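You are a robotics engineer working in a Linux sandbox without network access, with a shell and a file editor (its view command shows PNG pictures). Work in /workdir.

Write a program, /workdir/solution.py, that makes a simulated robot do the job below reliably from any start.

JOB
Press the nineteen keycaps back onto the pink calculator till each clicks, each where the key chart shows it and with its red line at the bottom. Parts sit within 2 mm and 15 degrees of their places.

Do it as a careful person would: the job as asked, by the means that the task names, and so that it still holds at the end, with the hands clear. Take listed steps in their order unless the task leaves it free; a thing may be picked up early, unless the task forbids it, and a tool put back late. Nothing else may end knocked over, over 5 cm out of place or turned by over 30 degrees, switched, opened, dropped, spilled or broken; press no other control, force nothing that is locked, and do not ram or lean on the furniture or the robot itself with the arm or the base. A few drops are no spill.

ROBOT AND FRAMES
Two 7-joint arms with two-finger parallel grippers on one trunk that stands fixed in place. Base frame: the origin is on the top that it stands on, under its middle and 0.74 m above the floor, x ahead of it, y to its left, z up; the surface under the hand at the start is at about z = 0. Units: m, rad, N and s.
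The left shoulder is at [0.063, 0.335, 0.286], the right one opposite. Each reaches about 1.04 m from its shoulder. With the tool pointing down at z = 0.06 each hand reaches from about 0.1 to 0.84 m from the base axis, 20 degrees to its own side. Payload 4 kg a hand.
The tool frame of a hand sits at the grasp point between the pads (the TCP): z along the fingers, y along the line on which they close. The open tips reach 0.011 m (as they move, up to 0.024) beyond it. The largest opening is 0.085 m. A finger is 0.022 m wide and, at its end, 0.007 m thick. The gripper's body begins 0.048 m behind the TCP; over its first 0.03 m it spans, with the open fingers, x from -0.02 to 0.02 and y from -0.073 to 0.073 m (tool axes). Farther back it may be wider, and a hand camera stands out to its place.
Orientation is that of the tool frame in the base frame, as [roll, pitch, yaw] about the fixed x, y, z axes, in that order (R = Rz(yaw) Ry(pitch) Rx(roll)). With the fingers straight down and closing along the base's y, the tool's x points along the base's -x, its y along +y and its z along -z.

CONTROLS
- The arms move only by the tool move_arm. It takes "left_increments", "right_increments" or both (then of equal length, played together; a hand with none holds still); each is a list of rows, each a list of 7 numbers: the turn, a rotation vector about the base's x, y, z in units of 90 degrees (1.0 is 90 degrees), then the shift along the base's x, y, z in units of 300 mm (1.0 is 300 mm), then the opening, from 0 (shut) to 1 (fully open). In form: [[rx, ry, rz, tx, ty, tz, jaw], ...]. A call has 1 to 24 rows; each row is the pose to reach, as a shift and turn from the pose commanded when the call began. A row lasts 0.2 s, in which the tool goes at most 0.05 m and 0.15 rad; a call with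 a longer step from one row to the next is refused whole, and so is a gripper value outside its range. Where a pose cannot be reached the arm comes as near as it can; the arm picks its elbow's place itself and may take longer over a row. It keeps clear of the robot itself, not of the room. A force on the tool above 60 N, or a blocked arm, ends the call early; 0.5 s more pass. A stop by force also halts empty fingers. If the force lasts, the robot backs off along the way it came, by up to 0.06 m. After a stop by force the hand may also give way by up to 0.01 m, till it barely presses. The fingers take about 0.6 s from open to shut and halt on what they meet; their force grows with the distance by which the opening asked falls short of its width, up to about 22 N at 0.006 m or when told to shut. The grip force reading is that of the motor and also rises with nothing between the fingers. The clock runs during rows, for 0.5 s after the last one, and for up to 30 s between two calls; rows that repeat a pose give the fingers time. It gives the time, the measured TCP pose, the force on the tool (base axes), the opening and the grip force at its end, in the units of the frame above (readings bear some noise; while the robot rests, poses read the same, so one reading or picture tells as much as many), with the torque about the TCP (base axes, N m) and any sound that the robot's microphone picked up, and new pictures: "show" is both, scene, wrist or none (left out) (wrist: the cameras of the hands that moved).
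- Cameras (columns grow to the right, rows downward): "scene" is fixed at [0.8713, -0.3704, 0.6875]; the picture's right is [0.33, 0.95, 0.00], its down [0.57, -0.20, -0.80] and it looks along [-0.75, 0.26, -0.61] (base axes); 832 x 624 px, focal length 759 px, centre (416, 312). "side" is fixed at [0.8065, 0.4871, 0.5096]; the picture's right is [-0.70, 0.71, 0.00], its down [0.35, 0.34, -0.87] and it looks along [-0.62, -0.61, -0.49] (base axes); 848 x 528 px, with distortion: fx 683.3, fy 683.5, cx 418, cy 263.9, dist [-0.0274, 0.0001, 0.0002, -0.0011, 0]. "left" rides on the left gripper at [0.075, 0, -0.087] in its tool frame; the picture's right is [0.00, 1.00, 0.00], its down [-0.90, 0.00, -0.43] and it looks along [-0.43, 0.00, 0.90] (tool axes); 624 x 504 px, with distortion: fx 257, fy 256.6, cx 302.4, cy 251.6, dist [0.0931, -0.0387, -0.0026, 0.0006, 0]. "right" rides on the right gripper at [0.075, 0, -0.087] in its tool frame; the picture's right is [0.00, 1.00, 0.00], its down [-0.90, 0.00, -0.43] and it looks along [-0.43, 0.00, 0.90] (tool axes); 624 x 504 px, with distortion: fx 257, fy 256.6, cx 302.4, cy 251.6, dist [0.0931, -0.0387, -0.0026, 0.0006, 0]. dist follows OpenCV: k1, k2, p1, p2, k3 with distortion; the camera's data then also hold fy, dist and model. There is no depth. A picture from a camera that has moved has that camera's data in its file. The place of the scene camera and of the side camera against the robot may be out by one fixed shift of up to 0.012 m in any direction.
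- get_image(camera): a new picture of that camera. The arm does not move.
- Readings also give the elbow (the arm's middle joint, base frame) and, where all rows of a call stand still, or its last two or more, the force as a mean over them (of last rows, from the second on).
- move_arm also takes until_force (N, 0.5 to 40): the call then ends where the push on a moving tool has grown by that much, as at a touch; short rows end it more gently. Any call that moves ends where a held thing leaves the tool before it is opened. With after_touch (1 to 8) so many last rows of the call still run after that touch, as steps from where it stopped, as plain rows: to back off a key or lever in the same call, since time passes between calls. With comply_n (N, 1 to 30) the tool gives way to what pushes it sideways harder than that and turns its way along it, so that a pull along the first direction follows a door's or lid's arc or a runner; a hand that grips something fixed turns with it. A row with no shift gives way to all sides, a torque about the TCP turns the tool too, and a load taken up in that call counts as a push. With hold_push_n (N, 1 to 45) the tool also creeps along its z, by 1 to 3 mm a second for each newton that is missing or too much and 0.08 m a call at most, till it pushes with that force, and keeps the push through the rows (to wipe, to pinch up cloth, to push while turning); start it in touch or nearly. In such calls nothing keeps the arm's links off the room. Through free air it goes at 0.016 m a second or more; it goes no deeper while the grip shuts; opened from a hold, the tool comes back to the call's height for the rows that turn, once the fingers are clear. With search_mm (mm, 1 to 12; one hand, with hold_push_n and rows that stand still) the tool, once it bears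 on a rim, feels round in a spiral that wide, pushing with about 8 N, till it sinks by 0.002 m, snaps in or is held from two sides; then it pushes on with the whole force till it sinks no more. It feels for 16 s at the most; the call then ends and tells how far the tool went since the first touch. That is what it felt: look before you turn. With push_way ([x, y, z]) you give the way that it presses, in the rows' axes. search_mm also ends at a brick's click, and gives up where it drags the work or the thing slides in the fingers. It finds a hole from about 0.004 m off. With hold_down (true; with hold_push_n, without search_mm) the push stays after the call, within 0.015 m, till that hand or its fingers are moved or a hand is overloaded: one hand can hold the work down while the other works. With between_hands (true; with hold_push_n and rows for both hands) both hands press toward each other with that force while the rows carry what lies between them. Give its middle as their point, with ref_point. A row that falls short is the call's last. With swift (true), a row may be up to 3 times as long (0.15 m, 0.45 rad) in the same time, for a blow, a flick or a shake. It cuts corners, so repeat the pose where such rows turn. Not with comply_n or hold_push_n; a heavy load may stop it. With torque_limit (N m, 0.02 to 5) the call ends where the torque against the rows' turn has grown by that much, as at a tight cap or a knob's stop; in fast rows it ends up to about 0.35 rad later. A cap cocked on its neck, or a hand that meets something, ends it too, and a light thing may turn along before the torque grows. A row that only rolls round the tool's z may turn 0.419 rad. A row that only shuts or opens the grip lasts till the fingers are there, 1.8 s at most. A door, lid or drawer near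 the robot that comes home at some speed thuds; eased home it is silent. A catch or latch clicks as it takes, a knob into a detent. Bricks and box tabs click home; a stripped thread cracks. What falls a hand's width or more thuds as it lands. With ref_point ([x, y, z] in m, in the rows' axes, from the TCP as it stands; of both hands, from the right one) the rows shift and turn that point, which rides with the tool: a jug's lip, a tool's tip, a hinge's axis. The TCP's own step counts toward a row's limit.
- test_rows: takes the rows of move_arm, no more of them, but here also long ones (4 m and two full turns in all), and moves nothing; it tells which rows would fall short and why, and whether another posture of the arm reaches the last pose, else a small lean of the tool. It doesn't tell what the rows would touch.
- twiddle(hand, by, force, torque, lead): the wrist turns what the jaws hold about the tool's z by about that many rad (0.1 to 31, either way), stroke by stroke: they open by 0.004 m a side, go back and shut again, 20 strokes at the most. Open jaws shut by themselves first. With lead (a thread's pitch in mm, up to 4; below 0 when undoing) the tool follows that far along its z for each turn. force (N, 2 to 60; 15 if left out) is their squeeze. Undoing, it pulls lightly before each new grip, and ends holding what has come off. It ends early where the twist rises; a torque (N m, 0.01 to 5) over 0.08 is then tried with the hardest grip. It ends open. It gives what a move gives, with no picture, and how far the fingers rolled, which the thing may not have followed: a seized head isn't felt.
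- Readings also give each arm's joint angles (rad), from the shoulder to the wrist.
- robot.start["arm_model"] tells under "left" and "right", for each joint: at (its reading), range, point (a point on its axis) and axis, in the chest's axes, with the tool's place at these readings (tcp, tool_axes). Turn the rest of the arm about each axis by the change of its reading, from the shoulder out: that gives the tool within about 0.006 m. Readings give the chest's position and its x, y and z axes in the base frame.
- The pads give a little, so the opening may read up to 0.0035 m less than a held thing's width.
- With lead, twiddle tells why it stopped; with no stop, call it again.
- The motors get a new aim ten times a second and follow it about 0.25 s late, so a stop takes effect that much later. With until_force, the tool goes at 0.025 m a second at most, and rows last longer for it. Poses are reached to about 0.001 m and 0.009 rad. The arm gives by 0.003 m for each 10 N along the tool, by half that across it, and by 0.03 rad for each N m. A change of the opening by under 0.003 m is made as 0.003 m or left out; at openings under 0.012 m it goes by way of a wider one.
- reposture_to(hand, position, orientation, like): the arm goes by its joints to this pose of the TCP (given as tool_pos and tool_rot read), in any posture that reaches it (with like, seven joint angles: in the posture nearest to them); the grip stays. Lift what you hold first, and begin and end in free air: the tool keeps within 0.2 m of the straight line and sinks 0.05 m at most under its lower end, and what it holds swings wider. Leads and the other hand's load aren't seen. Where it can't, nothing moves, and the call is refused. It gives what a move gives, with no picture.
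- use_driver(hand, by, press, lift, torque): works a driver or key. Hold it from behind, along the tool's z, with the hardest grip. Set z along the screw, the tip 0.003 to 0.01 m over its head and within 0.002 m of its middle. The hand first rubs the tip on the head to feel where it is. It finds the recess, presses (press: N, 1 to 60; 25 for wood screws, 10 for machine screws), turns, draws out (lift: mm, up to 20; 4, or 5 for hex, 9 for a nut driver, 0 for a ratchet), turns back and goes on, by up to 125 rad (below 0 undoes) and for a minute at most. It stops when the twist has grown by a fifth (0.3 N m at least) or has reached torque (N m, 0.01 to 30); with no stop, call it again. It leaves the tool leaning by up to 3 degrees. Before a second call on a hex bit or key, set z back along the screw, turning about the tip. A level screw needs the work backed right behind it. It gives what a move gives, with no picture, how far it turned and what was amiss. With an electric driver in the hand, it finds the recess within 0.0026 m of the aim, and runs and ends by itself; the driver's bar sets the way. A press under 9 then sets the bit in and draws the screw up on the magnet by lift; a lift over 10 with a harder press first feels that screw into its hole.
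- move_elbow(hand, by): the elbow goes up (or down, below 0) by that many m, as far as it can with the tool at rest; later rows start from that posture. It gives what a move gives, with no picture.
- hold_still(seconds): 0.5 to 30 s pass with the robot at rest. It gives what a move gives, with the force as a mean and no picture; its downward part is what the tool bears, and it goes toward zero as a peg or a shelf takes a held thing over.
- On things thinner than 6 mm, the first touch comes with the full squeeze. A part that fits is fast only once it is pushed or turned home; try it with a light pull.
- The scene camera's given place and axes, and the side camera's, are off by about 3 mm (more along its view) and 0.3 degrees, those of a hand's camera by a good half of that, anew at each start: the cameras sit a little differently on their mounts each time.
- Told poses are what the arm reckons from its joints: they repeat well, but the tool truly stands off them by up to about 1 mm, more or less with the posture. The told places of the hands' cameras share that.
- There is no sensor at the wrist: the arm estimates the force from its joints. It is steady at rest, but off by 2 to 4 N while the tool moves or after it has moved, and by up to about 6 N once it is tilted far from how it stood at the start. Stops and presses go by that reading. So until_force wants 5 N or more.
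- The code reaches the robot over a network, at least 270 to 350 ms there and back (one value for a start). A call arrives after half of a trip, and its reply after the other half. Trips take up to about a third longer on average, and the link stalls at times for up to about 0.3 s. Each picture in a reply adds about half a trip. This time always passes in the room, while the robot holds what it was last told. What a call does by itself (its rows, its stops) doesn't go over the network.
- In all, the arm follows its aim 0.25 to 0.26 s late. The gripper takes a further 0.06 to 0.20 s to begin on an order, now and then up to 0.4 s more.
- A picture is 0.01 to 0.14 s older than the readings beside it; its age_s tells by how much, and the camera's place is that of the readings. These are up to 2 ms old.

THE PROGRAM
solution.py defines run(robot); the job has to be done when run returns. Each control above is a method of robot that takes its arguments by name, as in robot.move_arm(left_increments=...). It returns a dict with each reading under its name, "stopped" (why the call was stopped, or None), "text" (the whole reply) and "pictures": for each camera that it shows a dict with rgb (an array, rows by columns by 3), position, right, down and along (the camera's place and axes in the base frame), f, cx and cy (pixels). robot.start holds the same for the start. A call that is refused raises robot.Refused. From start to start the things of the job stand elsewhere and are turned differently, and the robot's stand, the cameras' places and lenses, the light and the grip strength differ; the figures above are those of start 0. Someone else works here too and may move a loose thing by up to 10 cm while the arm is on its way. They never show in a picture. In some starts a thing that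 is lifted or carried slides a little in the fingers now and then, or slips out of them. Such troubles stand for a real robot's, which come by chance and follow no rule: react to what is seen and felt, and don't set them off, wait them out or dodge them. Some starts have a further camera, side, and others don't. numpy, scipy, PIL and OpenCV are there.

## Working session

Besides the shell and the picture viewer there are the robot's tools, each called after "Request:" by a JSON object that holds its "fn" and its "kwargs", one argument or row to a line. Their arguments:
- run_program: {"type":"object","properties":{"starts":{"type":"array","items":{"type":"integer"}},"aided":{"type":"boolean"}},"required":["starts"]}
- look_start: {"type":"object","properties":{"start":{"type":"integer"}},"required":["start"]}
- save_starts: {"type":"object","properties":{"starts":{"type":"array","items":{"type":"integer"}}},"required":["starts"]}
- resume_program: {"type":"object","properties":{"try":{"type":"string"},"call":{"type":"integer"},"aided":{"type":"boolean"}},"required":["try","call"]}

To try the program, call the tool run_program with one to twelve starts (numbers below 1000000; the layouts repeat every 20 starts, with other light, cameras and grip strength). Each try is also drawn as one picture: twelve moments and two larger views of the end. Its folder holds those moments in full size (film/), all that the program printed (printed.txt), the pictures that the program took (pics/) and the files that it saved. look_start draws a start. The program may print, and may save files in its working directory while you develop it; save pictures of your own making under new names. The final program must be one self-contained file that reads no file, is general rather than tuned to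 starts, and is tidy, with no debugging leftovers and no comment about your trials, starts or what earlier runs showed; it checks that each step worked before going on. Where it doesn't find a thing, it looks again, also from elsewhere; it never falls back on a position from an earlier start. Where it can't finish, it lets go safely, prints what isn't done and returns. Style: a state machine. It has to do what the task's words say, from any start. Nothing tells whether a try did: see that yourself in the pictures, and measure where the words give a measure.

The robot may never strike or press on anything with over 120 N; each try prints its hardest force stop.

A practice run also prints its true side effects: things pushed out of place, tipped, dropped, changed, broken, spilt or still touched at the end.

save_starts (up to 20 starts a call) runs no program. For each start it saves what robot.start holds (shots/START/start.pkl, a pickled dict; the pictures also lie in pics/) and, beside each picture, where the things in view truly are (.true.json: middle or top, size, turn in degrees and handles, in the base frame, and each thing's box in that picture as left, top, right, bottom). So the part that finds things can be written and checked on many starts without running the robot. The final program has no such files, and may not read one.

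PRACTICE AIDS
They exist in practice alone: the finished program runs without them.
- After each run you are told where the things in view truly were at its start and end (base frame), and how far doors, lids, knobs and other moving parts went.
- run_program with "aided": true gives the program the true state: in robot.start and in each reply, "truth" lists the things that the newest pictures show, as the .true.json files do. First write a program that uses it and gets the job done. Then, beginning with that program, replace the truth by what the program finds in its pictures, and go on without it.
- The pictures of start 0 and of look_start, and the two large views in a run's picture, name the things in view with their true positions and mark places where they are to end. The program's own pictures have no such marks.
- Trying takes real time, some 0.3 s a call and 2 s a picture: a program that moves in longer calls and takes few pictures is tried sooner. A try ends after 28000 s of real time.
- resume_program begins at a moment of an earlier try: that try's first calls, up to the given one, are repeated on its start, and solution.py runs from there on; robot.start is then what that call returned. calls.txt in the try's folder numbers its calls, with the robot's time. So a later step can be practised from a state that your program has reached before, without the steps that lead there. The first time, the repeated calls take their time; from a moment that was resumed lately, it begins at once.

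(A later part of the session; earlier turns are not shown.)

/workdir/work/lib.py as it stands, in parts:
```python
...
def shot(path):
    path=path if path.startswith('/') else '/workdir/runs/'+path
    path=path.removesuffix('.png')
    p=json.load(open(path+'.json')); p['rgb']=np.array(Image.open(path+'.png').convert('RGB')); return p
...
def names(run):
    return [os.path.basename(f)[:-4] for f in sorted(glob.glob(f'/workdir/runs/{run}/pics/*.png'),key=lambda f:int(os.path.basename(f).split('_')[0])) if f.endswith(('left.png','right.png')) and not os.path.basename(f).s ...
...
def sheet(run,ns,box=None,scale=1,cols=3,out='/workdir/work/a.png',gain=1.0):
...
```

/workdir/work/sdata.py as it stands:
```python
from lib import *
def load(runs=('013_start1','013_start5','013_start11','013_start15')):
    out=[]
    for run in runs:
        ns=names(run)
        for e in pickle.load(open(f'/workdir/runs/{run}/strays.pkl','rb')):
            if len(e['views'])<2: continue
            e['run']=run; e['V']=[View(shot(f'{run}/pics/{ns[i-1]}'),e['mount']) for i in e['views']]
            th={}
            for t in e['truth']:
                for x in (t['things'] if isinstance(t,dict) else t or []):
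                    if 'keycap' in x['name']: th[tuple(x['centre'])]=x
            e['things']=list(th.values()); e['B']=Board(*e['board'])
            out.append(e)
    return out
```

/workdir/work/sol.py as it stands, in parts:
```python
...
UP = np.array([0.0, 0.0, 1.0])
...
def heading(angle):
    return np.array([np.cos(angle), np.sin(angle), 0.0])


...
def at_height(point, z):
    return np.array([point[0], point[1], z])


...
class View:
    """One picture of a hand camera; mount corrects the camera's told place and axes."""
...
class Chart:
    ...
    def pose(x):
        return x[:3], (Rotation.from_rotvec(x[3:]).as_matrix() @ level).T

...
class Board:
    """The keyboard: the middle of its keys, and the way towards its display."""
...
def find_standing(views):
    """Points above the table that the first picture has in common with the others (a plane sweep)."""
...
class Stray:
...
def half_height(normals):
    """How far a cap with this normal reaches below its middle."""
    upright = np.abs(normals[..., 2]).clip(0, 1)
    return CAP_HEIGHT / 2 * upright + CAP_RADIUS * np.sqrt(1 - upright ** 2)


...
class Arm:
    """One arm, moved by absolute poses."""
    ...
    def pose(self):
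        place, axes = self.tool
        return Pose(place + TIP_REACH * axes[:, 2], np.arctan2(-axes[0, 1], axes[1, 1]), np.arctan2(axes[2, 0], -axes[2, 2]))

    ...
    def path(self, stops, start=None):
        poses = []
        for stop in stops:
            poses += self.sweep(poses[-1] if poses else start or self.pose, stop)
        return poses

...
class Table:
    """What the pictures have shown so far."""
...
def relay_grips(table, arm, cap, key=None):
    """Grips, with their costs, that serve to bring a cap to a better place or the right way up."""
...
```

```bash
cd /workdir && cat work/t30.py | head -40; grep -v " - test" runs/015_start11/debug.txt | awk '$1>1220 && $1<1345' | cut -c1-140 | head -40; sed -n '/1224.7/,/1345/p' runs/015_start11/debug.txt | grep " - test" | cut -c1-130 | head
```

```text
from sdata import *
import types
st=pickle.load(open('/workdir/shots/5/start.pkl','rb'))
robot=types.SimpleNamespace(start=st)
arms=[Arm(robot,n) for n in('right','left')]
D=load(('013_start5',))
chart=chart_of('013_start5')
for e in D[:6]:
    T=Table(arms); T.chart=chart; T.board=e['B']; T.mounted=set(e['mounted'])
    for v in e['V']: T.note_caps(v)
    T.spots+= [np.array([0.3,0.2,0]),np.array([0.25,-0.15,0])]
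    t=time.time(); T.strays=[s for s in T.strays_in(e['V']) if s.likeness>0.45]; t1=time.time()
    for s in T.strays:
        gs=sorted([g for a in arms for g in relay_grips(T,a,s)],key=lambda g:g[0]); t2=time.time()
        print((s.middle*1e3).round(),s.normal.round(2),round(s.likeness,2),len(gs),f'{t1-t:.1f} {t2-t1:.1f}')
        if gs:
            c,g=gs[0]; r=rightings(T,g); t3=time.time()
            print('   ',round(c,1),g.arm.name,((g.pose.tip-s.middle)*1e3).round(1),round(g.pose.yaw,2),g.pose.lean,'->',len(r),r and ((r[0].tip*1e3).round(1),round(r[0].yaw,2),r[0].lean), r and (r[0].axes@g.pose.axes.T@s.normal).round(2),f'{t3-t2:.1f}')
1224.7 l strays 3 [([46.0, -36.0, 10.0], [0.59, 0.81, -0.0], 0.78), ([184.0, -154.0, 7.0], [0.08, -0.07, -0.99], 0.44)] | #190 [190.4 -20.7 
1224.7 l choose | #190 [190.4 -20.7  74.6] tw2.01 q7 1.15 ln-0.00 op30.4 key 18 S 1 17   
1224.7 l examine | #190 [190.4 -20.7  74.6] tw2.01 q7 1.15 ln-0.00 op30.4 key 18 S 1 17   
1242.1 l strays 3 [([46.0, -35.0, 10.0], [0.61, 0.79, -0.01], 0.96)] | #193 [186.2  38.7  74.9] tw3.79 q7 -0.26 ln-0.00 op30.4 key 18 S 1 17
1242.1 l choose | #193 [186.2  38.7  74.9] tw3.79 q7 -0.26 ln-0.00 op30.4 key 18 S 1 17   
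1242.1 l examine | #193 [186.2  38.7  74.9] tw3.79 q7 -0.26 ln-0.00 op30.4 key 18 S 1 17   
1260.0 l strays 3 [([184.0, -155.0, 6.0], [-0.03, 0.0, -1.0], 0.75), ([46.0, -37.0, 11.0], [0.6, 0.8, 0.04], 0.62)] | #196 [ 202.5 -137.1   
1260.0 l choose | #196 [ 202.5 -137.1   74.4] tw2.07 q7 1.08 ln-0.00 op30.4 key 18 S 1 17   
1260.0 l rescue | #196 [ 202.5 -137.1   74.4] tw2.07 q7 1.08 ln-0.00 op30.4 key None R 1 17   
1276.8 l down [-0.2 -0.5 -0.5] | #197 [ 184.5 -155.4    6.8] tw4.99 q7 -0.67 ln-0.50 op30.4 key None R 1 17   
1278.3 l shut 19.6 | #197 [ 184.7 -155.7    7.4] tw4.99 q7 -0.67 ln-0.51 op19.6 key None R 1 17   
1279.8 l set_down | #197 [ 212.8 -139.2   65.6] tw4.93 q7 -0.74 ln-0.50 op19.6 key None R 1 17   
1293.4 l choose | #199 [ 216.2 -134.7   47.3] tw2.83 q7 0.15 ln0.90 op25.2 key None R 1 17   
1293.4 l examine | #199 [ 216.2 -134.7   47.3] tw2.83 q7 0.15 ln0.90 op25.2 key None R 1 17   
1309.6 l strays 3 [([243.0, 43.0, 38.0], [0.04, -0.25, 0.97], 1.04), ([178.0, 37.0, 43.0], [-0.04, -0.37, 0.93], 1.0), ([224.0, -154.0, 11.0
1309.6 l choose | #202 [ 191.2 -154.5   74.6] tw4.46 q7 -1.35 ln-0.00 op30.0 key None R 1 17   
1309.6 l examine | #202 [ 191.2 -154.5   74.6] tw4.46 q7 -1.35 ln-0.00 op30.0 key None R 1 17   
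1324.4 l strays 3 [([47.0, -36.0, 10.0], [0.53, 0.85, -0.0], 0.88)] | #205 [202.9  37.   74.5] tw1.13 q7 1.24 ln-0.00 op30.0 key None R 1 17
1324.4 l choose | #205 [202.9  37.   74.5] tw1.13 q7 1.24 ln-0.00 op30.0 key None R 1 17   
1324.4 l rescue | #205 [202.9  37.   74.5] tw1.13 q7 1.24 ln-0.00 op30.0 key None R 1 17   
1335.3 l down [ 0.1 -0.2 -0.4] | #206 [ 223.9 -153.     6.3] tw2.83 q7 -0.01 ln-0.25 op30.0 key None R 1 17   
1337.0 l shut 20.4 | #206 [ 224.6 -153.6    6.1] tw2.82 q7 -0.00 ln-0.25 op20.4 key None R 1 17   
1338.3 l set_down | #206 [ 223.6 -168.9   66.3] tw2.83 q7 0.03 ln-0.25 op20.4 key None R 1 17   
   0.0 - test row 16: joint 6, 7 at its end (1 is at the shoulder); short by 0.007 m and 0.07 rad; another posture of the ar |
   0.0 - test row 8: joint 6, 7 at its end (1 is at the shoulder); short by 0.008 m and 0.105 rad; another posture of the ar |
```

```bash
cd /workdir && cat src/30_board.py
```

```text
# ---------------------------------------------------------------------------------------------
# The keyboard
# ---------------------------------------------------------------------------------------------

KEY_OFFSETS = KEY_PITCH * np.array([((ROWS - 1) / 2 - row, (COLS - 1) / 2 - col, 0.0)
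                                    for row in range(ROWS) for col in range(COLS)])


@dataclass
class Board:
    """The keyboard: the middle of its keys, and the way towards its display."""
    middle: np.ndarray
    yaw: float

    def keys(self, z):
        return at_height(self.middle, z) + KEY_OFFSETS @ spin(self.yaw).T

    def outline(self, z, margin):
        corners = [(along, across, z) for along in (BOARD_FRONT - margin, BOARD_BACK + margin)
                   for across in (-BOARD_SIDE - margin, BOARD_SIDE + margin)]
        return self.middle + corners @ spin(self.yaw).T

    def covers(self, points, margin=0.0):
        along, across, _ = np.moveaxis((points - self.middle) @ spin(self.yaw), -1, 0)
        return (BOARD_FRONT - margin < along) & (along < BOARD_BACK + margin) & (np.abs(across) < BOARD_SIDE + margin)

    def bears(self, cap, key):
        """Whether the cap is that of the key and sits on its stem the right way round."""
        return cap.could_be(key) and gap(cap.place, self.keys(0.0)[key]) < 0.002 and abs(wrap(cap.yaw - self.yaw)) < 0.22


@dataclass
class Sighting:
    """The keyboard as one picture shows it."""
    board: Board
    stems: dict                 # key -> pixel of its bare stem
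    caps: dict                  # key -> the cap that sits at its place


def find_pink(view):
    """The middle of the largest pink patch on the table, if it is large enough for the calculator."""
    step = 0.003
    grid = view.level_grid(0.015, step, 0.45)
    colours = view.colours(grid)
    red, yellow = tints(colours)
    seen = view.shows(grid)
    ground = seen & (colours[..., 1] > np.percentile(colours[..., 1][seen], 60))
    pink = (seen & (red - np.median(red[ground]) > 0.17) & (yellow - np.median(yellow[ground]) < 0.0)
            & (colours[..., 0] > 0.55 * np.median(colours[..., 0][ground])))
    pink = cv2.morphologyEx(pink.astype(np.uint8), cv2.MORPH_OPEN, np.ones((2, 2), np.uint8))
    pink = cv2.morphologyEx(pink, cv2.MORPH_CLOSE, np.ones((9, 9), np.uint8))
    count, labels, stats, _ = cv2.connectedComponentsWithStats(pink)
    if count < 2 or stats[1:, 4].max() * step ** 2 < 0.003:
        return None
    return grid[labels == 1 + stats[1:, 4].argmax()].mean(0)


def find_stems(view):
    """Pixels of the blue stems that stand whole and alone on their dark housings."""
    rgb = cv2.GaussianBlur(view.rgb, (0, 0), 0.5)
    white = np.percentile(rgb[:int(view.finger_row)].reshape(-1, 3), 90, axis=0)
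    blue = rgb[..., 2] / white[2] - rgb[..., 0] / white[0]
    count, labels, stats, _ = cv2.connectedComponentsWithStats((blue > 0.13).astype(np.uint8))
    stems = []
    for i in range(1, count):
        left, top, width, height, area = stats[i]
        if area < 9 or min(left, top) < 2 or left + width > blue.shape[1] - 2 or top + height > blue.shape[0] - 2:
            continue
        box = np.s_[top - 1:top + height + 1, left - 1:left + width + 1]
        peak = blue[box].max()
        weight = np.clip(blue[box] / peak * 5 - 1, 0, 1) * cv2.dilate((labels[box] == i).astype(np.uint8), None)
        v, u = np.mgrid[box]
        pixel = np.array([(weight * u).sum(), (weight * v).sum()]) / weight.sum()
        place = view.on_level(pixel, STEM_Z)[0]
        steps = view.pixels(place + np.array([[1e-3, 0, 0], [0, 1e-3, 0], [0, 0, 1e-3]])) - pixel
        outline = 25 * sum(abs(np.linalg.det(steps[list(pair)])) for pair in ((0, 1), (0, 2), (1, 2)))
        if peak > 0.2 and 0.62 < weight.sum() / outline < 1.7 and view.detail(place) > 550 and view.shows(place):
            stems.append(pixel)
    return np.array(stems).reshape(-1, 2)


def fit_board(guess, stems, caps):
    """Moves a guess onto the stems and caps near its keys; returns it with what it matched."""
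    board, at_stem, at_cap = guess, {}, {}
    for tolerance in (0.011, 0.006, 0.003, 0.0018):
        keys = board.keys(0.0)[:, :2]
        at_stem = {int(d.argmin()): i for i, stem in enumerate(stems)
                   if (d := np.linalg.norm(keys - stem[:2], axis=1)).min() < tolerance}
        at_cap = {cap.key: i for i, cap in enumerate(caps) if gap(keys[cap.key], cap.place) < tolerance}
        if len(at_stem) + len(at_cap) < 3:
            return None
        seen = np.array([stems[i][:2] for i in at_stem.values()] + [caps[i].place[:2] for i in at_cap.values()])
        model = KEY_OFFSETS[[*at_stem, *at_cap], :2]
        weight = 1 / (1 + (np.linalg.norm(seen - keys[[*at_stem, *at_cap]], axis=1) / (0.25 * tolerance)) ** 2)
        weight /= weight.sum()
        a, b = (model - weight @ model) @ [1, 1j], (seen - weight @ seen) @ [1, 1j]
        yaw = float(np.angle(weight @ (b * a.conj())))
        board = Board(at_height(weight @ seen - spin(yaw)[:2, :2] @ (weight @ model), 0.0), yaw)
    return board, at_stem, at_cap


def find_board(view, chart, guess=None):
    """The keyboard from its bare stems and the caps on it; None unless the picture settles it."""
    pixels = find_stems(view)
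    stems = view.on_level(pixels, STEM_Z) if len(pixels) else []
    caps = [cap for cap in find_caps(view, chart, SEATED_Z, reach=0.22) if view.shows(cap.place)]
    guesses = [] if guess is None else [guess]
    guesses += [Board(cap.place - spin(cap.yaw) @ KEY_OFFSETS[cap.key], cap.yaw) for cap in caps]
    fits = [fit for fit in (fit_board(g, stems, caps) for g in guesses) if fit]
    if not fits:
        return None
    board, at_stem, at_cap = max(fits, key=lambda fit: len(fit[1]) + 1.5 * len(fit[2]))
    keys = board.keys(SEATED_Z)
    on_keys = {key: cap for key in range(len(keys)) for cap in caps if gap(cap.place, keys[key]) < 0.006}
    unseen = {key for key in np.flatnonzero(view.shows(keys, 25)) if key not in at_stem and key not in on_keys}
    astray = [s for s in stems if board.covers(s, 0.03) and min(gap(s, key) for key in keys) > 0.006]
    if len(at_stem) + len(at_cap) < 5 or astray or len(unseen) > (3 if at_cap else 0):
        return None
    return Sighting(board, {key: pixels[i] for key, i in at_stem.items()}, on_keys)


def calibrate(views, sightings):
    """The error of a hand camera's mount, from pictures of the keyboard at different turns of the wrist."""
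    marks = []
    for view, sighting in zip(views, sightings):
        caps = {key: cap for key, cap in sighting.caps.items() if cap.key == key}
        marks.append((list(sighting.stems) + list(caps), [STEM_Z] * len(sighting.stems) + [SEATED_Z] * len(caps),
                      np.array([*sighting.stems.values(), *(view.pixels(cap.place) for cap in caps.values())])))

    def misses(x):
        keys, result = Board(x[:2], x[2]).keys(0.0), [x[3:6] / 0.005, x[6:] / 0.008]
        for view, (index, heights, pixels) in zip(views, marks):
            view.remount(x[3:])
            result.append((view.pixels(keys[index] + np.outer(heights, UP)) - pixels).ravel())
        return np.concatenate(result)

    first = sightings[0].board
    fit = least_squares(misses, [*first.middle[:2], first.yaw, *np.zeros(6)], loss="soft_l1", f_scale=0.5, x_scale=1e-3)
    return fit.x[3:] if np.median(np.abs(fit.fun)) < 0.5 and np.abs(fit.x[3:6]).max() < 0.007 else None


# ---------------------------------------------------------------------------------------------
# What stands on the table
# ---------------------------------------------------------------------------------------------

def find_standing(views):
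    """Points above the table that the first picture has in common with the others (a plane sweep)."""
    first = views[0]
    size = (first.rgb.shape[1], int(first.finger_row))

    def lens(view):
        return np.array([[view.focal[0], 0, view.centre[0]], [0, view.focal[1], view.centre[1]], [0, 0, 1]])

    def texture(view):
        log = np.log(cv2.GaussianBlur(view.rgb, (0, 0), 0.7) + 25)
        fine = cv2.undistort(log - cv2.GaussianBlur(log, (0, 0), 5), lens(view), view.dist)[:size[1]]
        return np.ascontiguousarray(fine)

    images = [texture(view) for view in views]
    back = first.axes.T @ np.linalg.inv(lens(first))
    drops = 1 / np.linspace(1 / 1.2, 1 / 0.11, 90)
    costs = np.zeros((len(drops), size[1], size[0]), np.float32)
    for cost, drop in zip(costs, drops):
        for view, image in zip(views[1:], images[1:]):
            warp = lens(view) @ view.axes @ (np.eye(3) - np.outer(first.position - view.position, UP) / drop) @ back
            moved = cv2.warpPerspective(image, warp, size, flags=cv2.INTER_LINEAR | cv2.WARP_INVERSE_MAP)
            cost += cv2.blur(cv2.absdiff(moved, images[0]).sum(-1), (7, 7)) / (len(views) - 1)
    best, lowest = costs.argmin(0), costs.min(0)
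    costs[np.abs(np.arange(len(drops), dtype=np.int16)[:, None, None] - best.astype(np.int16)) <= 3] = np.inf
    contrast = cv2.blur(np.abs(images[0]).sum(-1), (7, 7))
    sure = (lowest < 0.72 * costs.min(0)) & (lowest < 0.55 * contrast) & (np.abs(images[0]).sum(-1) > 0.15)
    v, u = np.nonzero(sure)
    rays = np.c_[u, v, np.ones(len(u))] @ back.T
    points = first.position - rays * (drops[best[v, u]] / rays[:, 2])[:, None]
    points = points[(points[:, 2] > 0.022) & (np.linalg.norm(points - first.position, axis=1) < 0.45)]
    points = points[cKDTree(points).query_ball_point(points, 0.007, return_length=True) >= 20]
    points = np.unique(np.round(points / 0.004), axis=0) * 0.004
    floating = (points[:, 2] > 0.07) & (cKDTree(points).query_ball_point(points, 0.03, return_length=True) < 25)
    return points[~floating]
```

```bash
cd /workdir && cat > work/t41.py <<'E'
import sys; sys.path.insert(0,'/workdir/work')
from lib import *
import types
st=pickle.load(open('/workdir/shots/11/start.pkl','rb'))
robot=types.SimpleNamespace(start=st)
arms=[Arm(robot,n) for n in('right','left')]
T=Table(arms); T.board=Board(np.array([0.25,0.2,0]),0.0)
for b in (-1.2,-0.9,-0.66,-0.45,-0.2,0,0.3,0.66):
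  for kind in ('tan','rad','down','up'):
    n={'tan':heading(b+np.pi/2),'rad':heading(b),'down':-UP,'up':UP}[kind]
    r=0.048+(0.0055 if kind=='rad' else 0.01)
    s=Stray(at_height(r*heading(b),half_height(n)),n,1,2); T.strays=[s]
    gs=sorted([g for a in arms for g in relay_grips(T,a,s)],key=lambda g:g[0])
    print(b,kind,len(gs),[(round(float(c),1),g.arm.name,round(float(g.pose.yaw),2),float(g.pose.lean),((g.pose.tip-s.middle)@g.pose.axes*1e3).round(1).tolist()) for c,g in gs[:2]])
E
python3 work/t41.py
```

```text
-1.2 tan 5 [(-2.2, 'left', 1.83, -0.25, [-0.0, -0.0, -2.0]), (-1.4, 'left', 1.83, -0.25, [4.0, 0.0, 4.0])]
-1.2 rad 3 [(0.4, 'left', 1.83, -0.25, [7.5, -0.0, -0.5]), (3.2, 'left', 1.83, -0.25, [4.0, -0.0, -3.0])]
-1.2 down 42 [(-0.9, 'left', 2.36, -0.5, [-4.0, 0.0, 0.2]), (-0.7, 'left', 2.36, -0.5, [0.0, -0.0, -2.0])]
-1.2 up 42 [(-8.5, 'left', 1.83, -0.25, [4.0, -0.0, -0.2]), (-8.3, 'left', -0.79, 0.5, [4.0, -0.0, 0.2])]
-0.9 tan 25 [(-3.7, 'left', -0.79, 0.7, [-0.0, 0.0, 1.2]), (-3.2, 'left', -0.79, 0.7, [-4.0, 0.0, -2.2])]
-0.9 rad 19 [(-8.5, 'left', -0.79, 0.7, [-0.0, 0.0, 1.2]), (-7.6, 'left', -0.79, 0.5, [-0.0, 0.0, 3.1])]
-0.9 down 77 [(-1.5, 'left', 2.09, -0.5, [0.0, 0.0, -2.0]), (-1.3, 'left', 2.09, -0.5, [-4.0, 0.0, 0.2])]
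-0.9 up 77 [(-8.3, 'left', -0.79, 0.5, [4.0, -0.0, 0.2]), (-8.2, 'left', 2.09, -0.25, [4.0, 0.0, -0.2])]
-0.66 tan 50 [(-3.6, 'left', -0.79, 0.7, [-0.0, 0.0, 1.2]), (-3.5, 'left', -0.52, 0.9, [0.0, -0.0, -1.0])]
-0.66 rad 41 [(-8.4, 'left', -0.79, 0.7, [-0.0, 0.0, 1.2]), (-7.9, 'left', -0.52, 0.9, [0.0, -0.0, -1.0])]
-0.66 down 109 [(-1.5, 'right', 2.88, -0.5, [-4.0, 0.0, 0.2]), (-1.0, 'left', 2.88, -0.5, [-4.0, 0.0, 0.2])]
-0.66 up 109 [(-8.7, 'right', 2.62, -0.25, [4.0, 0.0, -0.2]), (-8.4, 'left', -0.26, 0.5, [4.0, 0.0, 0.2])]
-0.45 tan 86 [(-4.0, 'left', -0.52, 0.9, [0.0, -0.0, -1.0]), (-3.7, 'left', -0.52, 0.7, [-0.0, 0.0, 1.2])]
-0.45 rad 74 [(-8.5, 'right', 2.62, -0.5, [-0.0, -0.0, 3.1]), (-8.5, 'left', -0.52, 0.9, [0.0, -0.0, -1.0])]
-0.45 down 142 [(-1.7, 'right', 2.62, -0.5, [-4.0, -0.0, 0.2]), (-1.5, 'right', 2.88, -0.5, [-4.0, 0.0, 0.2])]
-0.45 up 142 [(-8.7, 'right', 2.62, -0.25, [4.0, 0.0, -0.2]), (-8.6, 'right', 2.88, -0.25, [4.0, 0.0, -0.2])]
-0.2 tan 82 [(-4.3, 'left', -0.26, 0.9, [-0.0, -0.0, -1.0]), (-3.7, 'left', -0.26, 0.7, [0.0, 0.0, 1.2])]
-0.2 rad 70 [(-9.0, 'left', -0.26, 0.9, [-0.0, -0.0, -1.0]), (-8.4, 'left', -0.26, 0.7, [0.0, 0.0, 1.2])]
-0.2 down 171 [(-1.6, 'right', 2.62, -0.5, [-4.0, -0.0, 0.2]), (-1.5, 'right', 2.88, -0.5, [-4.0, 0.0, 0.2])]
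-0.2 up 171 [(-8.5, 'right', 2.88, -0.25, [4.0, 0.0, -0.2]), (-8.5, 'left', 0.0, 0.5, [4.0, 0.0, 0.2])]
0 tan 70 [(-4.9, 'left', 0.0, 0.9, [0.0, 0.0, -1.0]), (-4.7, 'left', 0.0, 0.7, [-0.0, 0.0, 1.2])]
0 rad 62 [(-9.6, 'left', 0.0, 0.7, [-0.0, 0.0, 1.2]), (-9.4, 'left', 0.0, 0.9, [0.0, 0.0, -1.0])]
0 down 172 [(-1.4, 'right', 2.88, -0.5, [-4.0, -0.0, 0.2]), (-1.2, 'right', -3.14, -0.5, [-4.0, -0.0, 0.2])]
0 up 172 [(-8.6, 'left', 0.26, 0.5, [4.0, -0.0, 0.2]), (-8.5, 'left', 0.0, 0.5, [4.0, 0.0, 0.2])]
0.3 tan 82 [(-4.8, 'left', 0.26, 0.9, [-0.0, -0.0, -1.0]), (-4.2, 'left', 0.26, 0.7, [0.0, -0.0, 1.2])]
0.3 rad 70 [(-9.6, 'left', 0.26, 0.9, [-0.0, -0.0, -1.0]), (-8.8, 'left', 0.26, 0.7, [0.0, 0.0, 1.2])]
0.3 down 166 [(-1.2, 'left', -2.62, -0.5, [-4.0, 0.0, 0.2]), (-1.2, 'right', -3.14, -0.5, [-4.0, -0.0, 0.2])]
0.3 up 166 [(-8.6, 'left', 0.52, 0.5, [4.0, -0.0, 0.2]), (-8.6, 'left', 0.26, 0.5, [4.0, 0.0, 0.2])]
0.66 tan 45 [(-4.1, 'left', 0.52, 0.9, [0.0, 0.0, -1.0]), (-2.6, 'left', 0.52, 0.9, [4.0, 0.0, 4.0])]
0.66 rad 36 [(-8.5, 'left', 0.52, 0.9, [0.0, 0.0, -1.0]), (-7.8, 'left', 0.52, 0.9, [4.0, 0.0, 4.0])]
0.66 down 105 [(-1.1, 'left', -2.88, -0.5, [-4.0, 0.0, 0.2]), (-1.0, 'right', -2.88, -0.5, [-4.0, 0.0, 0.2])]
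0.66 up 105 [(-8.6, 'left', 0.26, 0.5, [4.0, -0.0, 0.2]), (-8.2, 'left', -2.62, -0.25, [4.0, -0.0, -0.2])]
```

```bash
cd /workdir && cat work/t32.py; cat > work/t42.py <<'E'
import sys; sys.path.insert(0,'/workdir/work')
from lib import *
for run in sys.argv[1:]:
    N=names(run); P=[]
    for k in range(3):
        P.append(find_standing([View(shot(f'{run}/pics/{n}')) for n in N[3*k:3*k+3]]))
    P=np.vstack(P); near=P[np.hypot(P[:,0],P[:,1])<0.14]
    print(run,len(P),len(near),near.min(0) if len(near) else '',near.max(0) if len(near) else '', 'maxz',P[:,2].max())
E
python3 work/t42.py 015_start11 015_start8 015_start6 010_start1 010_start2 010_start3; grep -v " - test" runs/015_start11/debug.txt | awk '$1>1120 && $1<1140' | cut -c1-140;  grep barred runs/015_start11/debug.txt | cut -c1-70 | tail -22
```

```text
from lib import *
def draw(P,title,S=800):
    im=np.full((int(0.56*S),int(1.6*S),3),255,'u1')
    for x in np.arange(0,0.6,0.1): cv2.line(im,(0,int((0.56-x)*S)),(im.shape[1],int((0.56-x)*S)),(220,220,220))
    for y in np.arange(-0.8,0.81,0.1): cv2.line(im,(int((0.8-y)*S),0),(int((0.8-y)*S),im.shape[0]),(220,220,220) if abs(y)>.01 else (120,120,120))
    P=P[np.argsort(P[:,2])]
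    C=cv2.applyColorMap(((P[:,2]-0.02)/0.14*255).clip(0,255).astype('u1')[:,None],cv2.COLORMAP_JET)[:,0]
    for p,c in zip(P,C): cv2.circle(im,(int((0.8-p[1])*S),int((0.56-p[0])*S)),2,c.tolist(),-1)
    cv2.putText(im,title,(5,15),0,0.5,(0,0,0)); return im
if __name__=='__main__':
    ims=[]
    for run in sys.argv[1:]:
        ns=names(run); P=[]
        for k in range(3):
            V=[View(shot(f'{run}/pics/{n}')) for n in ns[3*k:3*k+3]]
            P.append(find_standing(V))
        ims.append(draw(np.vstack(P),run))
    cv2.imwrite('a.png',np.vstack(ims))
015_start11 3202 0   maxz 0.136
015_start8 2999 0   maxz 0.136
015_start6 3372 0   maxz 0.132
010_start1 3372 0   maxz 0.136
010_start2 4696 0   maxz 0.14
010_start3 3390 0   maxz 0.136
1121.9 r held 5 0.99 [ 0.2 -0.5] 0.1 | #175 [221.1  84.8  25.8] tw5.08 q7 -0.72 ln0.00 op20.0 key 5 D 5 14   
1121.9 r miss 0.4 | #175 [221.1  84.8  25.8] tw5.08 q7 -0.72 ln0.00 op20.0 key 5 D 5 14   
1125.5 r check_seat | #176 [221.2  84.6  48.1] tw5.08 q7 -0.74 ln0.00 op26.4 key 5 D 5 14   
1125.5 r rests [(0.98, 0.3, 0), (0.98, 0.3, 0)] | #176 [221.2  84.6  48.1] tw5.08 q7 -0.74 ln0.00 op26.4 key 5 D 5 14   
1125.5 r press | #176 [221.2  84.6  48.1] tw5.08 q7 -0.74 ln0.00 op26.4 key 5 D 5 14   
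1130.0 r press 0.005 True | #176 [221.3  82.   30.9] tw5.08 q7 -0.72 ln0.00 op0.0 key 5 D 5 14   snap
1131.0 r choose | #176 [221.2  82.3  48.1] tw5.08 q7 -0.74 ln0.00 op0.0 key 5 D 5 15   
1131.0 r approach | #176 [221.2  82.3  48.1] tw5.08 q7 -0.74 ln0.00 op0.0 key 4 R 5 15   
1131.0 r barred right [ 0.066 -0.04   0.048] 4.21 0.5 | #176 [221.2  82.3  48.1] tw5.08 q7 -0.74 ln0.00 op0.0 key 4 R 5 15   
1131.0 r choose | #176 [221.2  82.3  48.1] tw5.08 q7 -0.74 ln0.00 op0.0 key 4 R 5 15   
1131.0 r approach | #176 [221.2  82.3  48.1] tw5.08 q7 -0.74 ln0.00 op0.0 key 4 R 5 15   
1135.6 r choose | #177 [ 65.9 -39.7  48.1] tw4.20 q7 -0.01 ln0.70 op30.0  4 15   
1135.6 r approach | #177 [ 65.9 -39.7  48.1] tw4.20 q7 -0.01 ln0.70 op30.0 key 16 S 4 15   
1139.2 r pick | #178 [244.8 -97.1  48.6] tw4.33 q7 -1.11 ln0.00 op30.0 key 16 S 4 15   
 734.7 r barred right [0.248 0.285 0.066] 3.96 -0.25 | #123 [245.7  69
 756.4 r barred right [0.234 0.26  0.075] 2.38 0.0 | #126 [277.1 285.5
 800.1 r barred right [ 0.17  -0.025  0.048] 1.41 0.003000046916991198
 821.1 r barred right [ 0.157 -0.006  0.048] 0.82 0.002000043463752561
 860.3 r barred right [ 0.298 -0.186  0.048] 1.01 0.0 | #140 [167.3 -2
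 873.4 r barred right [0.178 0.007 0.048] 0.86 0.00500000041482086 | #
1008.7 r barred right [0.167 0.275 0.048] 1.22 0.0 | #158 [221.8  31.3
1008.7 r barred right [0.177 0.278 0.048] 2.02 -0.25 | #158 [221.8  31
1008.7 r barred right [0.177 0.272 0.048] 1.5 -0.25 | #158 [221.8  31.
1008.7 r barred right [0.175 0.267 0.048] 0.97 -0.25 | #158 [221.8  31
1057.9 r barred right [0.191 0.136 0.075] 1.06 0.0 | #165 [190.  101.8
1057.9 r barred right [0.202 0.143 0.075] 0.55 0.0 | #165 [190.  101.8
1057.9 r barred right [0.141 0.087 0.075] 0.98 0.0 | #165 [190.  101.8
1057.9 r barred right [0.24  0.186 0.075] 1.12 0.0 | #165 [190.  101.8
1057.9 r barred right [0.27  0.161 0.075] 0.66 0.0 | #165 [190.  101.8
1057.9 r barred right [0.191 0.136 0.125] 1.06 0.0 | #165 [190.  101.8
1131.0 r barred right [ 0.066 -0.04   0.048] 4.21 0.5 | #176 [221.2  8
1163.2 r barred right [0.161 0.149 0.048] 2.56 0.0 | #181 [167.3  55.5
1163.2 r barred right [0.161 0.149 0.048] 1.25 0.0 | #181 [167.3  55.5
1163.2 r barred right [0.161 0.149 0.048] 2.04 0.0 | #181 [167.3  55.5
1508.0 l barred right [ 0.213 -0.466  0.12 ] 0.96 0.0 | #236 [409.6 57
1508.0 l barred right [ 0.213 -0.494  0.12 ] 0.54 0.0 | #236 [409.6 57
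```

```bash
cd /workdir && python3 - <<'E'
import sys; sys.path.insert(0,'work')
from lib import *
sheet('015_start11',[176,177,188,191,192,193],scale=0.8)
E
ls runs/015_start11 runs/015_start11/film | head -30; sed -n '/1338.3 l set_down/,$p' runs/015_start11/debug.txt | grep -v " - test" | awk '$1>1400' | cut -c1-120 | head -30
```

```text
runs/015_start11:
calls.txt
debug.txt
film
film.png
pics
printed.txt
solution.py

runs/015_start11/film:
00_0s.png
01_52s.png
02_96s.png
03_142s.png
04_223s.png
05_347s.png
06_543s.png
07_707s.png
08_871s.png
09_1020s.png
10_1258s.png
11_1517s.png
1402.9 l press 0.005 True | #216 [222.1   1.2  30.2] tw0.70 q7 1.73 ln-0.00 op0.0 key 8 S 0 18   snap
1403.9 l choose | #216 [221.7   2.4  48. ] tw0.70 q7 1.76 ln-0.00 op0.0 key 8 S 0 19   
1403.9 l search | #216 [221.7   2.4  48. ] tw0.70 q7 1.76 ln-0.00 op0.0  0 19   
1405.8 l choose | #217 [261.4  14.  119.6] tw0.75 q7 1.89 ln0.00 op30.0  0 19   
1405.8 l search | #217 [261.4  14.  119.6] tw0.75 q7 1.89 ln0.00 op30.0  0 19   
1409.7 l choose | #218 [ 347.  -171.8  120. ] tw1.59 q7 1.28 ln0.00 op30.0  0 19   
1409.7 l examine | #218 [ 347.  -171.8  120. ] tw1.59 q7 1.28 ln0.00 op30.0  0 19   
1424.1 l strays 3 [([50.0, -38.0, 15.0], [0.56, 0.83, -0.02], 0.75)] | #221 [149.3 -42.4  74.8] tw4.75 q7 -1.41 ln0.00 o
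1424.1 l choose | #221 [149.3 -42.4  74.8] tw4.75 q7 -1.41 ln0.00 op30.0  0 19   
1424.1 l examine | #221 [149.3 -42.4  74.8] tw4.75 q7 -1.41 ln0.00 op30.0  0 19   
1438.5 l strays 3 [([46.0, -36.0, 10.0], [0.57, 0.82, 0.04], 0.95)] | #224 [218.1  32.2  74.6] tw1.62 q7 1.12 ln0.00 op3
1438.5 l choose | #224 [218.1  32.2  74.6] tw1.62 q7 1.12 ln0.00 op30.0  0 19   
1438.5 l examine | #224 [218.1  32.2  74.6] tw1.62 q7 1.12 ln0.00 op30.0  0 19   
1452.0 l strays 3 [([58.0, -31.0, 11.0], [-0.07, -1.0, -0.05], 0.49)] | #227 [202.1  32.2  75. ] tw4.80 q7 -1.39 ln-0.00
1452.0 l choose | #227 [202.1  32.2  75. ] tw4.80 q7 -1.39 ln-0.00 op30.0  0 19   
1452.0 l examine | #227 [202.1  32.2  75. ] tw4.80 q7 -1.39 ln-0.00 op30.0  0 19   
1468.5 l strays 3 [] | #230 [117.2  -5.5  74.4] tw0.63 q7 1.87 ln0.00 op30.0  0 19   
1468.5 l choose | #230 [117.2  -5.5  74.4] tw0.63 q7 1.87 ln0.00 op30.0  0 19   
1468.5 l search | #230 [117.2  -5.5  74.4] tw0.63 q7 1.87 ln0.00 op30.0  0 19   
1475.3 l choose | #231 [ 312.3 -311.4  119.5] tw1.73 q7 1.31 ln0.00 op30.0  0 19   
1475.3 l search | #231 [ 312.3 -311.4  119.5] tw1.73 q7 1.31 ln0.00 op30.0  0 19   
1481.5 l choose | #232 [338.1  39.6 120. ] tw1.61 q7 1.27 ln-0.00 op30.0  0 19   
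1481.5 l search | #232 [338.1  39.6 120. ] tw1.61 q7 1.27 ln-0.00 op30.0  0 19   
1485.7 l choose | #233 [313.1 253.5 119.9] tw1.62 q7 1.44 ln0.00 op30.0  0 19   
1485.7 l search | #233 [313.1 253.5 119.9] tw1.62 q7 1.44 ln0.00 op30.0  0 19   
1488.9 l choose | #234 [272.5 447.9 119.7] tw1.61 q7 1.56 ln0.00 op30.0  0 19   
1488.9 l search | #234 [272.5 447.9 119.7] tw1.61 q7 1.56 ln0.00 op30.0  0 19   
1493.3 l choose | #235 [207.1 178.6 120.4] tw1.35 q7 1.72 ln0.00 op30.0  0 19   
1493.3 l search | #235 [207.1 178.6 120.4] tw1.35 q7 1.72 ln0.00 op30.0  0 19   
1498.2 l choose | #236 [ 212.8 -135.9  120. ] tw1.52 q7 1.28 ln0.00 op30.0  0 19   
```

View /workdir/work/a.png

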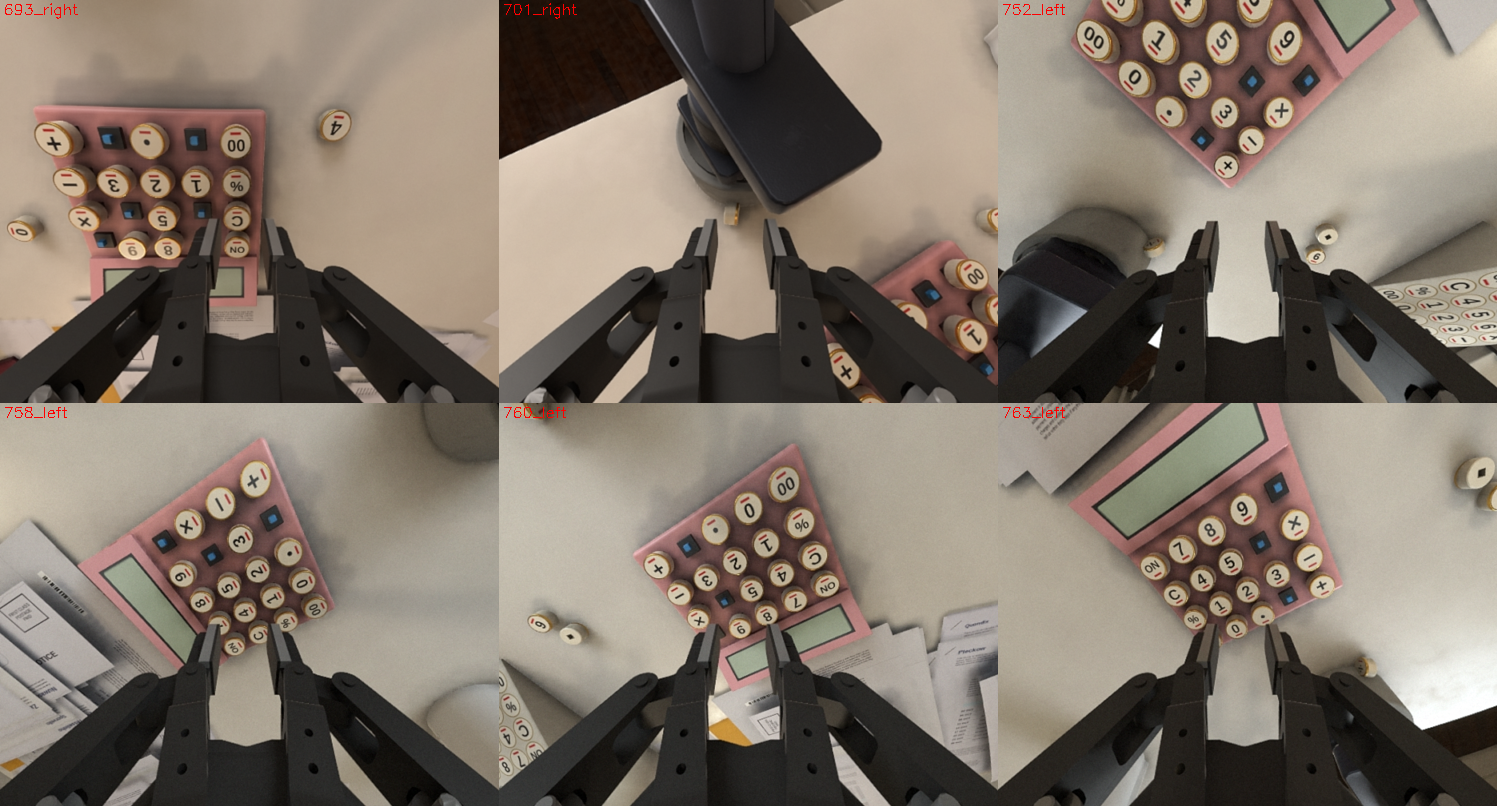

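```bash
cd /workdir && python3 - <<'E'
import sys; sys.path.insert(0,'work')
from lib import *
sheet('015_start11',[219,220,221,228,229,230],scale=0.8)
E
grep "strays" runs/015_start11/debug.txt | grep "\[[3-6][0-9]\.0, -[34]" | cut -c1-200
```

```text
 106.4 l strays 3 [([48.0, -36.0, 11.0], [0.52, 0.85, 0.05], 0.93)] | #23 [267.8 -12.8  75. ] tw2.09 q7 0.92 ln-0.00 op30.4 key 4 D 17 2   
 123.5 l strays 3 [([47.0, -35.0, 10.0], [0.67, 0.75, 0.0], 0.91)] | #26 [186.8  42.6  75.4] tw3.79 q7 -0.45 ln-0.00 op30.4 key 4 D 17 2   
 224.9 l strays 3 [([263.0, 45.0, 25.0], [-0.3, -0.02, 0.95], 1.2), ([62.0, -32.0, 11.0], [0.07, -1.0, 0.05], 0.46)] | #41 [240.1  22.3  75.2] tw4.72 q7 -1.34 ln0.00 op30.0 key 9 D 15 3   
 239.4 l strays 3 [([263.0, 45.0, 25.0], [-0.33, 0.01, 0.95], 1.12), ([47.0, -36.0, 10.0], [0.6, 0.8, -0.0], 0.9)] | #44 [230.6  42.9  75. ] tw1.57 q7 1.15 ln-0.00 op30.0 key 9 D 15 3   
 338.0 l strays 3 [([236.0, 45.0, 27.0], [-0.62, 0.78, 0.04], 0.9), ([63.0, -31.0, 12.0], [0.16, -0.99, 0.03], 0.47)] | #60 [231.9  24.6  74.9] tw5.26 q7 -1.70 ln-0.00 op30.4 key 1 D 13 5   
 528.3 r strays 3 [([46.0, -37.0, 10.0], [0.37, 0.93, 0.07], 0.56)] | #89 [191.8 118.3  75.6] tw2.38 q7 -1.06 ln-0.01 op30.4 key 3 D 11 8   
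 664.9 r strays 3 [([47.0, -36.0, 10.0], [0.55, 0.83, 0.04], 0.91), ([195.0, -73.0, 6.0], [0.0, -0.02, -1.0], 0.57)] | #112 [215.5   5.8  75.2] tw3.83 q7 0.05 ln-0.00 op30.4 key 19 D 8 11   
 681.3 r strays 3 [([46.0, -37.0, 10.0], [0.54, 0.84, -0.04], 0.75), ([195.0, -74.0, 6.0], [0.04, 0.0, -1.0], 0.68)] | #115 [171.5 -80.3  76.1] tw2.25 q7 -1.18 ln-0.00 op30.4 key 19 D 8 11   
1224.7 l strays 3 [([46.0, -36.0, 10.0], [0.59, 0.81, -0.0], 0.78), ([184.0, -154.0, 7.0], [0.08, -0.07, -0.99], 0.44)] | #190 [190.4 -20.7  74.6] tw2.01 q7 1.15 ln-0.00 op30.4 key 18 S 1 17   
1242.1 l strays 3 [([46.0, -35.0, 10.0], [0.61, 0.79, -0.01], 0.96)] | #193 [186.2  38.7  74.9] tw3.79 q7 -0.26 ln-0.00 op30.4 key 18 S 1 17   
1260.0 l strays 3 [([184.0, -155.0, 6.0], [-0.03, 0.0, -1.0], 0.75), ([46.0, -37.0, 11.0], [0.6, 0.8, 0.04], 0.62)] | #196 [ 202.5 -137.1   74.4] tw2.07 q7 1.08 ln-0.00 op30.4 key 18 S 1 17   
1309.6 l strays 3 [([243.0, 43.0, 38.0], [0.04, -0.25, 0.97], 1.04), ([178.0, 37.0, 43.0], [-0.04, -0.37, 0.93], 1.0), ([224.0, -154.0, 11.0], [0.06, -1.0, -0.05], 0.58), ([44.0, -33.0, 10.0], [0.7, 0
1324.4 l strays 3 [([47.0, -36.0, 10.0], [0.53, 0.85, -0.0], 0.88)] | #205 [202.9  37.   74.5] tw1.13 q7 1.24 ln-0.00 op30.0 key None R 1 17   
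1424.1 l strays 3 [([50.0, -38.0, 15.0], [0.56, 0.83, -0.02], 0.75)] | #221 [149.3 -42.4  74.8] tw4.75 q7 -1.41 ln0.00 op30.0  0 19   
1438.5 l strays 3 [([46.0, -36.0, 10.0], [0.57, 0.82, 0.04], 0.95)] | #224 [218.1  32.2  74.6] tw1.62 q7 1.12 ln0.00 op30.0  0 19   
1452.0 l strays 3 [([58.0, -31.0, 11.0], [-0.07, -1.0, -0.05], 0.49)] | #227 [202.1  32.2  75. ] tw4.80 q7 -1.39 ln-0.00 op30.0  0 19   
```

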